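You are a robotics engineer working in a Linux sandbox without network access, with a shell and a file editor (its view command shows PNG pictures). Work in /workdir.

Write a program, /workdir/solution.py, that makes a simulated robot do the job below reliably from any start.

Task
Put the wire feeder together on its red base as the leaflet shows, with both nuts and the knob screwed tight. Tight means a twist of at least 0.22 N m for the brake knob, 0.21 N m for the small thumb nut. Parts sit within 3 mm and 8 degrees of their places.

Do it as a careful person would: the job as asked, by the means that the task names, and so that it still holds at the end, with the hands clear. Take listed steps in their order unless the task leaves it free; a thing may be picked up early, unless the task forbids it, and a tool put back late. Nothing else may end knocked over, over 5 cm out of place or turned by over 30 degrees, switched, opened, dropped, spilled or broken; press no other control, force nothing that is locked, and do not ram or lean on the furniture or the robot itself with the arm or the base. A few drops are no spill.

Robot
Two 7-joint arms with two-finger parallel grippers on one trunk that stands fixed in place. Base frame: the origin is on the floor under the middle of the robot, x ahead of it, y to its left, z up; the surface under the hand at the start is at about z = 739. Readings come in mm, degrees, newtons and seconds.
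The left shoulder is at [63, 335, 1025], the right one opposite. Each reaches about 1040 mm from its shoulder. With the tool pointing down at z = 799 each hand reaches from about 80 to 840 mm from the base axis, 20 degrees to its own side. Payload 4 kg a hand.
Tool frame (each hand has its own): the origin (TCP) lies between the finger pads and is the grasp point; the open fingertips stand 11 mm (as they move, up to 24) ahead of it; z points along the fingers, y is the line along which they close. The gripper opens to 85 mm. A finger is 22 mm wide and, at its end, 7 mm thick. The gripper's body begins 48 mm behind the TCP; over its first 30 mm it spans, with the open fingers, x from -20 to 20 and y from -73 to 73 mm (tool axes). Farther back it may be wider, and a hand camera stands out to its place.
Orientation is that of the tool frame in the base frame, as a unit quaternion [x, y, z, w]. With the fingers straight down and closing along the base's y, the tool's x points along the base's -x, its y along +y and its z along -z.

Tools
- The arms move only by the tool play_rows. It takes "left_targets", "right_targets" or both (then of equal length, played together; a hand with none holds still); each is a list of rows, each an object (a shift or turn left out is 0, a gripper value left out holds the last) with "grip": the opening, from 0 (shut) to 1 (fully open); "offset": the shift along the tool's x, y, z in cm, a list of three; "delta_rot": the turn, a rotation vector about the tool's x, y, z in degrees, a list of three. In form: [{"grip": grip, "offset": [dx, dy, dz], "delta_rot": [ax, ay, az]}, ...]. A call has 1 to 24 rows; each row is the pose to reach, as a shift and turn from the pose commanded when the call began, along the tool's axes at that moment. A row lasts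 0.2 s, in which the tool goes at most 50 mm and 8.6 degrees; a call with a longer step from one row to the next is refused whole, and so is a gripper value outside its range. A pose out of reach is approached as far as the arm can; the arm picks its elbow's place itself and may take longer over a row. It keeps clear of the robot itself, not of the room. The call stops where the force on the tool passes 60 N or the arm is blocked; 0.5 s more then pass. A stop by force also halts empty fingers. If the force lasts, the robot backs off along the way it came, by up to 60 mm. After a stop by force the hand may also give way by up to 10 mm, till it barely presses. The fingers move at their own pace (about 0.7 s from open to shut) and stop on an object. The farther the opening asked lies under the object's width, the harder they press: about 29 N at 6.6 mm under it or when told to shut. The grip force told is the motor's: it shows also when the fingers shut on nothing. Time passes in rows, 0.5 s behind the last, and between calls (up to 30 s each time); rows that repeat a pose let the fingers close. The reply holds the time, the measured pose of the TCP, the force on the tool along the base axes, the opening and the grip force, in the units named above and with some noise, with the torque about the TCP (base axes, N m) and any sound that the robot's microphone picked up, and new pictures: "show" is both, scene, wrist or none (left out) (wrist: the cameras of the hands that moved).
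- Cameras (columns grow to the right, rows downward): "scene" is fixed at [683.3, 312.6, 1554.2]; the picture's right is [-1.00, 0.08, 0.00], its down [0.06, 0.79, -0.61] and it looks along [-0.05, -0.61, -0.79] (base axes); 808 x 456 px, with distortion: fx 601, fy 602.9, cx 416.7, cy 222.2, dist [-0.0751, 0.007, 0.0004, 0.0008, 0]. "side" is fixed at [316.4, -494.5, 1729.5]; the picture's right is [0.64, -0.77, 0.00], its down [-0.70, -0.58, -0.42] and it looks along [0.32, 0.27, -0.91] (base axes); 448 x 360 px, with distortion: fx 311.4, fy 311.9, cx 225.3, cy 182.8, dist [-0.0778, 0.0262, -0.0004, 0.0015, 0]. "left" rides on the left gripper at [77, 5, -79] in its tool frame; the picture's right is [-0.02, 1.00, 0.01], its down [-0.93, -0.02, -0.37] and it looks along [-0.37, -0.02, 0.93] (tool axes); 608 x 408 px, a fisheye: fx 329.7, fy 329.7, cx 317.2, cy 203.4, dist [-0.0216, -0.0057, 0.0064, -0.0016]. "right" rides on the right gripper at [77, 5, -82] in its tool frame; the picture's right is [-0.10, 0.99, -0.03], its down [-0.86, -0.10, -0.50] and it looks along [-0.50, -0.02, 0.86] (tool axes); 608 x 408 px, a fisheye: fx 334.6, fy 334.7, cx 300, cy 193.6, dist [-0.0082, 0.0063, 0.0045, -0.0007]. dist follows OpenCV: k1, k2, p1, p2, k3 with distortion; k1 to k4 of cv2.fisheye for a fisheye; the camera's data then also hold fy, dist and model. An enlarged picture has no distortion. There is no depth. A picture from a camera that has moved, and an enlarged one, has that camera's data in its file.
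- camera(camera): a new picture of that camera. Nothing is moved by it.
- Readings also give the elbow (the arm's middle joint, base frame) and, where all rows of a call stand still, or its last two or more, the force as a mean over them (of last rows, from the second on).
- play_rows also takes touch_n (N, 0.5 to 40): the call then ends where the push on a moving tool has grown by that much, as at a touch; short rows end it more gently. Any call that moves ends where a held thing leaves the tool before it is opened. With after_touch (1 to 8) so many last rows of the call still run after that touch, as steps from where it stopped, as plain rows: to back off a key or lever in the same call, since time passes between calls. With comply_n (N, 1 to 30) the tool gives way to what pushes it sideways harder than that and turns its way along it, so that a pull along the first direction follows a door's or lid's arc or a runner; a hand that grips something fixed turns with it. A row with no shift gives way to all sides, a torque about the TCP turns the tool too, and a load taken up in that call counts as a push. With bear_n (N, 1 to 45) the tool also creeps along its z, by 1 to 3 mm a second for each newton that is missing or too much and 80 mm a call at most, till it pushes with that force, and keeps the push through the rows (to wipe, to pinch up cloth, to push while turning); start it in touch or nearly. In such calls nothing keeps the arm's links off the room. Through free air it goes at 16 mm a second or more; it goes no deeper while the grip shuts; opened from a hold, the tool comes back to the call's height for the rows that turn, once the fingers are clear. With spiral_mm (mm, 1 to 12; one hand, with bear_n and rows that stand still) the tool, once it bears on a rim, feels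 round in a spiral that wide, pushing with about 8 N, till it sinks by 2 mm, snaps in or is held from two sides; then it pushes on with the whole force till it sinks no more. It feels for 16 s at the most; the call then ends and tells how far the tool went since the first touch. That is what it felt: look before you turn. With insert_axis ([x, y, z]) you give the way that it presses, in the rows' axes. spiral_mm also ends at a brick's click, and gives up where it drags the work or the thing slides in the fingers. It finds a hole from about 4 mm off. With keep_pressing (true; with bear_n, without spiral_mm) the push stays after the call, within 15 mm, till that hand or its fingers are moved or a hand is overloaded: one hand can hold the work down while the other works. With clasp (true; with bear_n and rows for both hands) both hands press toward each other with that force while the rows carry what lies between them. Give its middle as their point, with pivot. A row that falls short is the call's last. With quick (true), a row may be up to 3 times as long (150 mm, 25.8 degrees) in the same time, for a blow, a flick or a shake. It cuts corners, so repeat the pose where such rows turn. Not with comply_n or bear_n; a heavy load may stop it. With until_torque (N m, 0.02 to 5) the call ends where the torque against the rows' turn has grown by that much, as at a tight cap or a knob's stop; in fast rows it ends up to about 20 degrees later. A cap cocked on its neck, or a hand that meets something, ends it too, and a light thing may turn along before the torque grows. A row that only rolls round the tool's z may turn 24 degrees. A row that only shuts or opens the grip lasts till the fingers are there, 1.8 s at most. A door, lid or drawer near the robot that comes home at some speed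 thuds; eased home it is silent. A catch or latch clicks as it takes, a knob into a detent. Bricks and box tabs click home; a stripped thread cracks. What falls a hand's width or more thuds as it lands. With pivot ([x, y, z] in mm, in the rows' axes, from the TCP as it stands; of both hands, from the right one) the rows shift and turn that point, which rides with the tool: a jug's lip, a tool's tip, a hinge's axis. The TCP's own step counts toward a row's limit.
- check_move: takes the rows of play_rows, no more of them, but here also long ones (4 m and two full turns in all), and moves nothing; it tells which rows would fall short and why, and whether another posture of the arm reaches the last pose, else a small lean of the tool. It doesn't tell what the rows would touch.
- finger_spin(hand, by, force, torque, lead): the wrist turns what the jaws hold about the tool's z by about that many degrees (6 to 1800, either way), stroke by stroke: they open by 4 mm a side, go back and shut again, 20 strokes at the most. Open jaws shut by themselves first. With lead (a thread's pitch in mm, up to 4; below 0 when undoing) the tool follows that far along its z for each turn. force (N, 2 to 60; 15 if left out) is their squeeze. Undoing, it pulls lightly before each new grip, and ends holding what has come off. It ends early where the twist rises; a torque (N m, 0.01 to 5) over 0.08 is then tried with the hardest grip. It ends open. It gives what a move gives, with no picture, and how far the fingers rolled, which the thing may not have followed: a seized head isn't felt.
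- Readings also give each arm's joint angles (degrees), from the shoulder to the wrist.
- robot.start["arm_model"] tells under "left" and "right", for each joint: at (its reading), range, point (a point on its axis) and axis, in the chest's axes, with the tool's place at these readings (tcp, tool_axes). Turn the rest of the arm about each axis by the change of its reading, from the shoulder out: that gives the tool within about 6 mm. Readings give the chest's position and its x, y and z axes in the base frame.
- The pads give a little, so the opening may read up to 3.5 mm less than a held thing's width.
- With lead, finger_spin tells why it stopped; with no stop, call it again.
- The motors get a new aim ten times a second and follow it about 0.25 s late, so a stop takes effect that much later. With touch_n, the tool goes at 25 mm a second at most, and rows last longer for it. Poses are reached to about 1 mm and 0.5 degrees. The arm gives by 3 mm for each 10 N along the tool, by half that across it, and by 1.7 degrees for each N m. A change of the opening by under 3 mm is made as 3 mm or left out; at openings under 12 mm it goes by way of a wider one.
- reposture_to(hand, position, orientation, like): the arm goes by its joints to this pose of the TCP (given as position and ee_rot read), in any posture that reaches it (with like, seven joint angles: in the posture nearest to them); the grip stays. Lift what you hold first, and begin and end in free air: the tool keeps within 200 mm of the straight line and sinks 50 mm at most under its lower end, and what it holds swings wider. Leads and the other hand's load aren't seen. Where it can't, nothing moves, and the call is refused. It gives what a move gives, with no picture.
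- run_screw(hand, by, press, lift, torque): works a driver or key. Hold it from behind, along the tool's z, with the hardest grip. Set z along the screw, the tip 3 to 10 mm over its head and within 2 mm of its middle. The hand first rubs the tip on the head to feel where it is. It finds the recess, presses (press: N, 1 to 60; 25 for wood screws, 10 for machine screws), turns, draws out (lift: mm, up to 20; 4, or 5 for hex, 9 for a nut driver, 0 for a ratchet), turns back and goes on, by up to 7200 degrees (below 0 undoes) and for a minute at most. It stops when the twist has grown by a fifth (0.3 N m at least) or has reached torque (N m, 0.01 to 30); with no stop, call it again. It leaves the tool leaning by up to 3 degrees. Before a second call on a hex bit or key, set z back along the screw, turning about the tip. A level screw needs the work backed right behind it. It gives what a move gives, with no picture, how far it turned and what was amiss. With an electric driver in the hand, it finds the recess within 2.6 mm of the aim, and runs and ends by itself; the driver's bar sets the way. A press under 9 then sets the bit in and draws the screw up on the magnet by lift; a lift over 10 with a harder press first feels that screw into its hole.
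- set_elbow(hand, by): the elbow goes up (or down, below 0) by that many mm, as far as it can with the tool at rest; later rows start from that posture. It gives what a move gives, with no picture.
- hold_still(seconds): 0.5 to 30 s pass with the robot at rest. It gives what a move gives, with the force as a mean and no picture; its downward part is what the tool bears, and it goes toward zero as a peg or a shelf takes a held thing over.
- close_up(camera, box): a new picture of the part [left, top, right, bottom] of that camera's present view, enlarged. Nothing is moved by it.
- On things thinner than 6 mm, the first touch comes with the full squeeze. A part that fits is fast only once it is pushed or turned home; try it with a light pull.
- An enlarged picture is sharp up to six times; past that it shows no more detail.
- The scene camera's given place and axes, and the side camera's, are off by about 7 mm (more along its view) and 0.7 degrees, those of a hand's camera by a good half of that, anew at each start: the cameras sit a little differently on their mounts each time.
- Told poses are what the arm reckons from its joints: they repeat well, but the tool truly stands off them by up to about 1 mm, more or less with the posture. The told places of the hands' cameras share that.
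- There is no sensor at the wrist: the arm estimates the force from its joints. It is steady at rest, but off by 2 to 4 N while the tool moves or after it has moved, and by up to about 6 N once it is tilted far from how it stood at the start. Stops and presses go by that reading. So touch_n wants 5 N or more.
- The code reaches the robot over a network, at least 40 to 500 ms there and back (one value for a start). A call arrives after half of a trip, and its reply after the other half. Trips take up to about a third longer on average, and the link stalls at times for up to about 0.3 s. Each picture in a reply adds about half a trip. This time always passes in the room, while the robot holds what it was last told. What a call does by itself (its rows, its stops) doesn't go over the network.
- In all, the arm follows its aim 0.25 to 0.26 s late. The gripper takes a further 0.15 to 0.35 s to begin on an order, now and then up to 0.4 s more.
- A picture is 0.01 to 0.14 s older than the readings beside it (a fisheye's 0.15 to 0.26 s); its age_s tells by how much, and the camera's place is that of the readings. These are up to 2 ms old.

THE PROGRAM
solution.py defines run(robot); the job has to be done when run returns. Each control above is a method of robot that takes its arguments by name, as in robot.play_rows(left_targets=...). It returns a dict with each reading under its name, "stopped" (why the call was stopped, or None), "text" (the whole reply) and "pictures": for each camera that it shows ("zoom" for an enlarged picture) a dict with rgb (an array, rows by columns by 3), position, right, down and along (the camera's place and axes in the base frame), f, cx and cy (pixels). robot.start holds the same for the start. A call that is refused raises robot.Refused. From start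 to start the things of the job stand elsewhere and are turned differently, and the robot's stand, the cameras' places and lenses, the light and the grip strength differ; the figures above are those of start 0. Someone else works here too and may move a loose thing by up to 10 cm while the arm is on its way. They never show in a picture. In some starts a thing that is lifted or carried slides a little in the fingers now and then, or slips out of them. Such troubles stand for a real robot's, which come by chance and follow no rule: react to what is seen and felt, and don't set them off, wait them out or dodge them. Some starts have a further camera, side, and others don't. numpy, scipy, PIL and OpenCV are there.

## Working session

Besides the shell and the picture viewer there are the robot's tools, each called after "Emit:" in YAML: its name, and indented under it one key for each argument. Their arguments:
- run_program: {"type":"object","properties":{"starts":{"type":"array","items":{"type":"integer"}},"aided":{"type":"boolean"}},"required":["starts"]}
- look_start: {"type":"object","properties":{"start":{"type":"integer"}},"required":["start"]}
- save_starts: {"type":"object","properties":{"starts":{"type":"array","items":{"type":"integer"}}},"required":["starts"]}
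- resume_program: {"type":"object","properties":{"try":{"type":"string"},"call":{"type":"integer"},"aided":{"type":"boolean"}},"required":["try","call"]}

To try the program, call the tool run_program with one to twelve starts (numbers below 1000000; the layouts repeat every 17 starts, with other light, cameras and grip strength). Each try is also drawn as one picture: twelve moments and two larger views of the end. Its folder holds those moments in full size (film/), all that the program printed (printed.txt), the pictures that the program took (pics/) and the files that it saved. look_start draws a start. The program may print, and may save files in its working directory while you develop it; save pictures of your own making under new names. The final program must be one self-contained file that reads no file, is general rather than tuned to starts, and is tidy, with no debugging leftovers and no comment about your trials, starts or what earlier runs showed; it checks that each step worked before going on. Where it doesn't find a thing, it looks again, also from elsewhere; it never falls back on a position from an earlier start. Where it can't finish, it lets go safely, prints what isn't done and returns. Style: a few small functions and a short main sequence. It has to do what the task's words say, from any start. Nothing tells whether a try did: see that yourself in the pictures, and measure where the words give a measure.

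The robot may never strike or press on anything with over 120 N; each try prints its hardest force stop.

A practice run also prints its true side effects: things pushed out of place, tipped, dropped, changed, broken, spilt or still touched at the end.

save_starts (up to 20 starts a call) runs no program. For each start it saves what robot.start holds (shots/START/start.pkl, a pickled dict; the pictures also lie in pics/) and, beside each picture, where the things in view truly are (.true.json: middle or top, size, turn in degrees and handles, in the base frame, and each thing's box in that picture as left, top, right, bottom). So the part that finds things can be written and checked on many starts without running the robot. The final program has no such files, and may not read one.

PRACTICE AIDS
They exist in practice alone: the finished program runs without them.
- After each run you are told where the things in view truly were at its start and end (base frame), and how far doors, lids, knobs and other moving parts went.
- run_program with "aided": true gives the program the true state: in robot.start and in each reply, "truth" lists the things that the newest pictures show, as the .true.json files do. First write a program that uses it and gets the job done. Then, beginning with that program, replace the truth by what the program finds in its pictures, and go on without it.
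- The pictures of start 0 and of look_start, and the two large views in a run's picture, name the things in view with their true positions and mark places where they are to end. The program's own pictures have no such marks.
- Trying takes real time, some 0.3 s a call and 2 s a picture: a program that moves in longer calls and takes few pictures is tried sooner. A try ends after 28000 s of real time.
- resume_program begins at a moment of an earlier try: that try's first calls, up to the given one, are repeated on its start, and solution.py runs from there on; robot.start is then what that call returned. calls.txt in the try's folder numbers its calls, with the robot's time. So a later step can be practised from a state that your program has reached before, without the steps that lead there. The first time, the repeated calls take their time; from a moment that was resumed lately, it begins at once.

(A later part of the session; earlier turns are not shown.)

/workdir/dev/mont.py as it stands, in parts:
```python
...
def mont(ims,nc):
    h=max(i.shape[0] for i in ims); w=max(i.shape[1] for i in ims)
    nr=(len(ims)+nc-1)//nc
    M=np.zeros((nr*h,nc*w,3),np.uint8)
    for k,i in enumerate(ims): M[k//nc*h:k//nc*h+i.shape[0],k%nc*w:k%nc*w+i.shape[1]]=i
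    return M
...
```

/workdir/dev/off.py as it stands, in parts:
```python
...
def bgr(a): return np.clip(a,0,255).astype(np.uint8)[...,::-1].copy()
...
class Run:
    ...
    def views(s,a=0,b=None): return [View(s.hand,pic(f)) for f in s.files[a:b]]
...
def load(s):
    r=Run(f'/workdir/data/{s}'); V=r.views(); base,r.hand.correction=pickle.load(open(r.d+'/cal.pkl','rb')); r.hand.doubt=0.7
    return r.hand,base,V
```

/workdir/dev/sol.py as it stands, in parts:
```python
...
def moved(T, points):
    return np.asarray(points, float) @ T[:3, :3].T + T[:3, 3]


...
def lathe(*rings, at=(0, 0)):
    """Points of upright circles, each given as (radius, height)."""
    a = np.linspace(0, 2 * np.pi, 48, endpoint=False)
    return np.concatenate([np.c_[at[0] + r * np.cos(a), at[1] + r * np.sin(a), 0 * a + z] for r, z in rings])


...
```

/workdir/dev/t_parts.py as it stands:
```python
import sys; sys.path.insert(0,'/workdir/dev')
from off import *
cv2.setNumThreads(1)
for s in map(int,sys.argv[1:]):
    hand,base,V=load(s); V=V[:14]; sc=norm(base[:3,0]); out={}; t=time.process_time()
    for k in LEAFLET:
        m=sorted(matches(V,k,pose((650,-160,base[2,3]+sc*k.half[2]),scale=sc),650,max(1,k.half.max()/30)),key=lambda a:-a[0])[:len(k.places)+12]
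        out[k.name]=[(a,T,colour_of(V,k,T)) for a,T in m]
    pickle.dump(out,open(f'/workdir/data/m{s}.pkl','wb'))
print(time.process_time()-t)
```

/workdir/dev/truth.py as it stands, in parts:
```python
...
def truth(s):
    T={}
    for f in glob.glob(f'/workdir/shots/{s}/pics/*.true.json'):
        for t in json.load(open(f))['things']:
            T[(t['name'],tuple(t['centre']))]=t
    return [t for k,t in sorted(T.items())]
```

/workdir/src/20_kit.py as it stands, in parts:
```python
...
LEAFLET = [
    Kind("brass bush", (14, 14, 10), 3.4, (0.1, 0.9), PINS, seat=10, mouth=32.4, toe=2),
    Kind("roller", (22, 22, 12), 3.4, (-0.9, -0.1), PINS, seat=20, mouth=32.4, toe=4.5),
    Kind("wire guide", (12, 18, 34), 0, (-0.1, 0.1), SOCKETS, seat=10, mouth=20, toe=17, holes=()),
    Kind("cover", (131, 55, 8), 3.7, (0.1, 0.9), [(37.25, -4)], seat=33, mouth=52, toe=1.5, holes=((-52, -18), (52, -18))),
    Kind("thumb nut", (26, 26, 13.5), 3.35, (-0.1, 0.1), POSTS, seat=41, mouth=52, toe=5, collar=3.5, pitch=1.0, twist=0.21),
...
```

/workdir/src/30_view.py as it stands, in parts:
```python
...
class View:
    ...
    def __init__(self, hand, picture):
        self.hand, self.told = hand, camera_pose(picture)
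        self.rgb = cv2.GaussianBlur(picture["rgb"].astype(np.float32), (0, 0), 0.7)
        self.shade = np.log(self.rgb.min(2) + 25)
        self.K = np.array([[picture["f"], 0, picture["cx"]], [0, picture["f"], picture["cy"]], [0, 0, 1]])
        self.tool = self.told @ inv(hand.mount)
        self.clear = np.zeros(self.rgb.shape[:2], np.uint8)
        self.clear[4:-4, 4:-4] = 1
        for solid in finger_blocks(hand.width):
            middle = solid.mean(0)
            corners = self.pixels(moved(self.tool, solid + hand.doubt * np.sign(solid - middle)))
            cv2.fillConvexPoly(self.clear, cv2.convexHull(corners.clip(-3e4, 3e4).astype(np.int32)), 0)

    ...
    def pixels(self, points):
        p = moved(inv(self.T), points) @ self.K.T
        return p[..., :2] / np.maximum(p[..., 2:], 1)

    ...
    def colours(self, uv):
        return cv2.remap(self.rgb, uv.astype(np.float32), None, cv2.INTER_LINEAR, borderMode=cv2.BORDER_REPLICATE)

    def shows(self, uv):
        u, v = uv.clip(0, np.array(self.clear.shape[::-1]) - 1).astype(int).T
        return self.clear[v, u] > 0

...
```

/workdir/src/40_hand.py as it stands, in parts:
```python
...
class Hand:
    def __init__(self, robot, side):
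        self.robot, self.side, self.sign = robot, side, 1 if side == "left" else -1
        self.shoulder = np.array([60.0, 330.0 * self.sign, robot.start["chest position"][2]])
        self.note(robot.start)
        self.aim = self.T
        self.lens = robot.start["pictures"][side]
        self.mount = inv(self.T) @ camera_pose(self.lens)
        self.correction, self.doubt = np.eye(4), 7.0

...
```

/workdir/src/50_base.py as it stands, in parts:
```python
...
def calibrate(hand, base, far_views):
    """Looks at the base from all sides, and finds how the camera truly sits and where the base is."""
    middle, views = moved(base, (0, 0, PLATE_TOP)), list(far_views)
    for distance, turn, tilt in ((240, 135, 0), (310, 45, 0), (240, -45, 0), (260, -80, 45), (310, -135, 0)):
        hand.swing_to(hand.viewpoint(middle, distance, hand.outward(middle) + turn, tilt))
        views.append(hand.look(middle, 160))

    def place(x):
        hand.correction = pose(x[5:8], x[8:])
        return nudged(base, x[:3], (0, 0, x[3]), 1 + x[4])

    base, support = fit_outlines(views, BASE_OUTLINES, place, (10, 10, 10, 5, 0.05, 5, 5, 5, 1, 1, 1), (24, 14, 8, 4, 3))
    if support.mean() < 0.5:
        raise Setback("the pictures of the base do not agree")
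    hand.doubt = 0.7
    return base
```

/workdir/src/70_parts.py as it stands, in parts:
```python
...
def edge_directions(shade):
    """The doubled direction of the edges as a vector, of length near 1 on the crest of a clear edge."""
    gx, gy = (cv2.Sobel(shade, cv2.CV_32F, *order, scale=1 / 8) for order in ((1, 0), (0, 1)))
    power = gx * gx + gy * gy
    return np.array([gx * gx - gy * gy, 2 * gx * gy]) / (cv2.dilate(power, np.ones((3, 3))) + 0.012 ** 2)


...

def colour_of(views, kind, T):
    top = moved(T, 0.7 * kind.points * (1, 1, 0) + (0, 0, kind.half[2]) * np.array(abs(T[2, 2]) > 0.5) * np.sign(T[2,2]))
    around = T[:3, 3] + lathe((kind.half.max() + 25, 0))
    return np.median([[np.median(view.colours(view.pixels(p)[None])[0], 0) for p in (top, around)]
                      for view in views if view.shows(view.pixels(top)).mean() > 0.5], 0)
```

View /workdir/view/a.png

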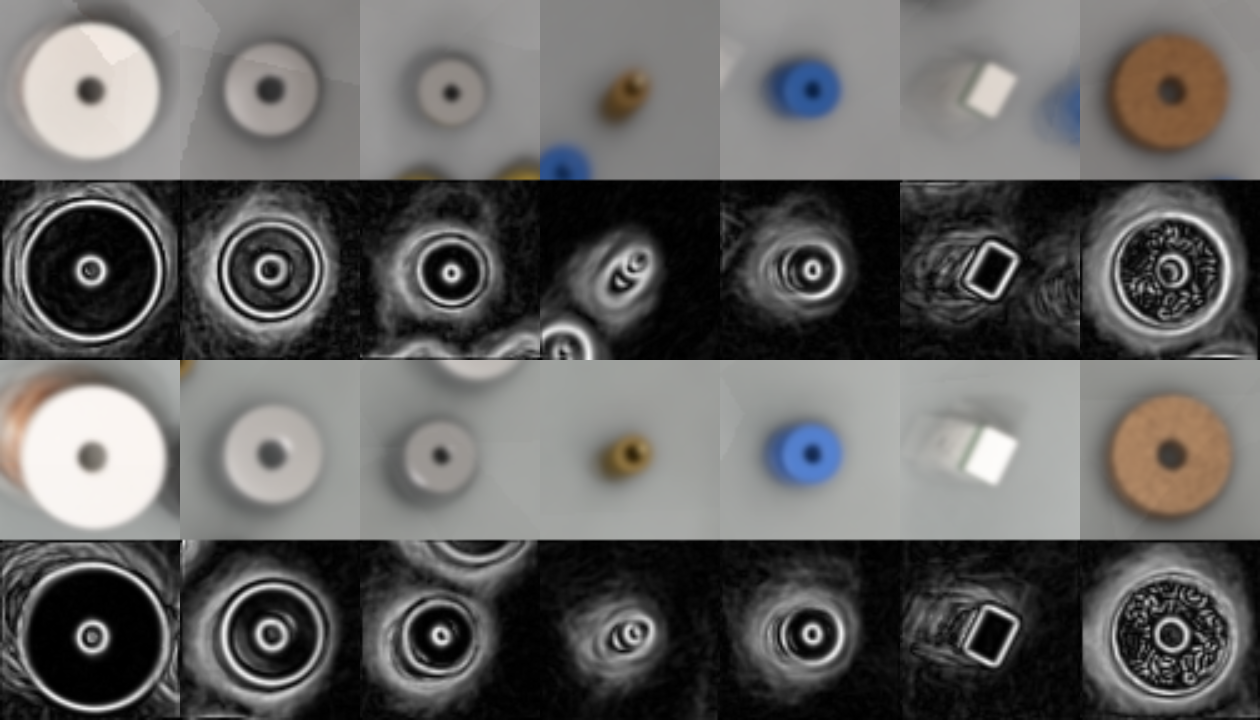

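```bash
cd /workdir && python3 - <<'E'
p='/workdir/src/70_parts.py'; s=open(p).read()
s=s.replace("np.ones((3, 3))) + 0.012 ** 2)","np.ones((5, 5))) + 0.03 ** 2)")
a=s.index('def colour_of')
s=s[:a]+'''def colour_of(views, kind, T):
    """The warmth, greenness and brightness of a part's upper face against the table's, as logarithms."""
    face = moved(T, 0.72 * kind.points)
    face[:, 2] = moved(T, kind.body)[:, 2].max()
    shown = [view for view in views if view.shows(view.pixels(face)).mean() > 0.4] or views
    red, green, blue = np.log(np.median([view.tone(face) for view in shown], 0))
    return np.array([red - blue, green - (red + blue) / 2, max(red, green, blue)])


'''
open(p,'w').write(s)
p='/workdir/src/30_view.py'; s=open(p).read()
s=s.replace("        self.K =","        self.brightness = np.median(self.rgb[::8, ::8].max(2))\n        self.K =",1)
s=s.replace("    def shows(",'''    def tone(self, points):
        """The middle colour of these points, as a share of the table's."""
        return (np.median(self.colours(self.pixels(points)[None])[0], 0) / self.hand.tint + 10) / (self.brightness + 10)

    def shows(''',1)
open(p,'w').write(s)
p='/workdir/src/50_base.py'; s=open(p).read()
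s=s.replace("    hand.doubt = 0.7\n","""    table = np.median([view.rgb[::8, ::8] for view in views[len(far_views):]], (0, 1, 2))
    hand.doubt, hand.tint = 0.7, table / table.max()
"""); open(p,'w').write(s)
p='/workdir/src/40_hand.py'; s=open(p).read()
s=s.replace("self.correction, self.doubt = np.eye(4), 7.0","self.correction, self.doubt, self.tint = np.eye(4), 7.0, np.ones(3)"); open(p,'w').write(s)
p='/workdir/dev/off.py'; s=open(p).read()
s=s.replace("    return r.hand,base,V","    t=np.median([v.rgb[::8,::8] for v in V[14:19]],(0,1,2)); r.hand.tint=t/t.max()\n    return r.hand,base,V"); open(p,'w').write(s)
E
dev/build.sh; (python3 dev/t_parts.py 0 1 2 3 4 5 6 7 8 & python3 dev/t_parts.py 9 10 11 12 13 14 15 16; wait) 2>&1 | tail; cat > dev/t_stat.py <<'E'
import sys; sys.path.insert(0,'/workdir/dev')
from off import *
NM={'brass bush':'brass bush','roller':'grooved roller','wire guide':'wire guide','cork ring':'cork brake ring','spool':'feed spool','pressure ring':'wide pressure ring'}
M=[pickle.load(open(f'/workdir/data/m{s}.pkl','rb')) for s in range(17)]; TR=[truth(s) for s in range(17)]; ALL=[{} for s in range(17)]
for k in LEAFLET:
    good,bad=[],[]
    for s in range(17):
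        m=M[s][k.name]
        if k.name in NM: P=np.array([t['centre'][:2] for t in TR[s] if t['name']==NM[k.name]])
        else:
            O=np.array([t['centre'][:2] for t in TR[s] if t['name'] in NM.values()])
            P=np.array([T[:2,3] for a,T,c in m if norm(O-T[:2,3],axis=1).min()>20 and (k.name=='cover' or (abs(c[0])<.25 and (c[2]<-.5)==(k.name=='brake knob')))][:len(k.places)])
        ALL[s][k.name]=P
        n=0
        for a,T,c in m:
            d=norm(P-T[:2,3],axis=1).min(); (good if d<7 else bad).append((a,*c,d,s,*T[:2,3])); n+=d<7
        if n!=len(k.places): print('  count',k.name,s,n,len(P))
    g,b=np.array(good),np.array(bad); lo,hi=g[:,1:4].min(0),g[:,1:4].max(0)
    print(k.name,'score',np.sort(g[:,0])[[0,1,len(g)//2]],'col',lo,hi,'d',g[:,4].max().round(1))
    b=b[((b[:,1:4]>lo-.12)&(b[:,1:4]<hi+.12)).all(1)]; b=b[np.argsort(-b[:,0])][:4]
    print('     ',' | '.join(f'{r[0]:.2f} {r[1:4]} s{r[5]:.0f} {r[6]:.0f},{r[7]:.0f}' for r in b))
pickle.dump(ALL,open('/workdir/data/all.pkl','wb'))
E
python3 dev/t_stat.py
```

```text
7.489373336
7.487220958999998
brass bush score [0.28 0.29 0.38] col [ 0.49  0.05 -0.44] [1.05 0.38 0.13] d 2.2
      0.45 [ 0.71  0.24 -0.17] s13 893,326 | 0.44 [ 0.97  0.33 -0.  ] s15 823,472 | 0.39 [ 0.77  0.19 -0.22] s12 904,295 | 0.36 [ 1.09  0.32 -0.  ] s8 738,445
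roller score [0.36 0.43 0.52] col [-1.22 -0.1  -0.12] [-0.76  0.12  0.44] d 2.2
      
wire guide score [0.53 0.54 0.6 ] col [-0.13 -0.02  0.16] [0.07 0.06 0.55] d 2.2
      0.33 [-0.05  0.02  0.48] s0 799,-523 | 0.33 [0.08 0.   0.33] s11 815,-408 | 0.31 [ 0.03 -0.    0.2 ] s3 923,-195 | 0.31 [0.01 0.03 0.37] s13 831,-579
cover score [0.41 0.43 0.48] col [ 0.69  0.01 -0.32] [1.12 0.24 0.07] d 0.0
      0.28 [ 1.07 -0.1  -0.12] s16 587,-273 | 0.26 [ 0.89 -0.08 -0.25] s16 548,-124 | 0.25 [ 1.05 -0.09 -0.12] s16 511,-133 | 0.25 [ 0.71  0.1  -0.11] s15 701,-284
thumb nut score [0.24 0.3  0.47] col [-0.03 -0.   -0.24] [0.06 0.06 0.23] d 0.0
      0.24 [ 0.03  0.01 -0.18] s11 447,-326 | 0.24 [ 0.02 -0.   -0.33] s11 500,-281 | 0.23 [ 0.02  0.04 -0.33] s15 397,-415 | 0.23 [-0.02  0.03 -0.08] s2 484,-275
cork ring score [0.34 0.35 0.47] col [ 0.5   0.02 -0.09] [0.88 0.21 0.21] d 2.2
      0.23 [0.61 0.09 0.  ] s1 938,211
spool score [0.52 0.54 0.62] col [-0.14 -0.01  0.2 ] [0.08 0.07 0.58] d 2.2
      
pressure ring score [0.45 0.55 0.63] col [-0.02 -0.   -0.07] [0.05 0.05 0.27] d 1.4
      0.28 [-0.02  0.04 -0.13] s5 485,-230 | 0.27 [-0.03  0.04 -0.09] s5 432,-185 | 0.26 [-0.01  0.03 -0.13] s7 471,-254 | 0.25 [-0.    0.03 -0.17] s9 588,199
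brake knob score [0.46 0.47 0.53] col [-0.06 -0.01 -1.13] [ 0.01  0.04 -0.51] d 0.0
      
```

```bash
cd /workdir && python3 - <<'E'
import sys; sys.path.insert(0,'/workdir/dev')
from off import *
ALL=pickle.load(open('data/all.pkl','rb')); ims=[]
def crop(V,p,z,txt):
    P=np.array([[*p,z+5]]); v=min([v for v in V if v.shows(v.pixels(P+lathe((15,0)))).all()],key=lambda v:norm(v.T[:3,3]-P)); uv=v.pixels(P)[0]
    im=cv2.resize(cv2.getRectSubPix(bgr(v.rgb),(56,56),tuple(uv)),(140,140),interpolation=cv2.INTER_CUBIC); cv2.putText(im,txt,(2,12),0,.4,(0,255,255)); return im
for s in range(17):
    hand,base,V=load(s); m=pickle.load(open(f'data/m{s}.pkl','rb'))
    for a,T,c in m['thumb nut']:
        if norm(ALL[s]['thumb nut']-T[:2,3],axis=1).min()<1 and a<.4: ims.append(crop(V[:14],T[:2,3],base[2,3],f'{s} {a:.2f} {T[0,3]:.0f},{T[1,3]:.0f}'))
    for a,T,c in m['brass bush']:
        if norm(ALL[s]['brass bush']-T[:2,3],axis=1).min()>7 and a>.27 and .3<c[0]<1.3 and -.05<c[1]<.5: ims.append(crop(V[:14],T[:2,3],base[2,3],f'b{s} {a:.2f} {T[0,3]:.0f},{T[1,3]:.0f}'))
cv2.imwrite('view/a.png',mont(ims[:48],12))
E
```

```text
(no output)
```

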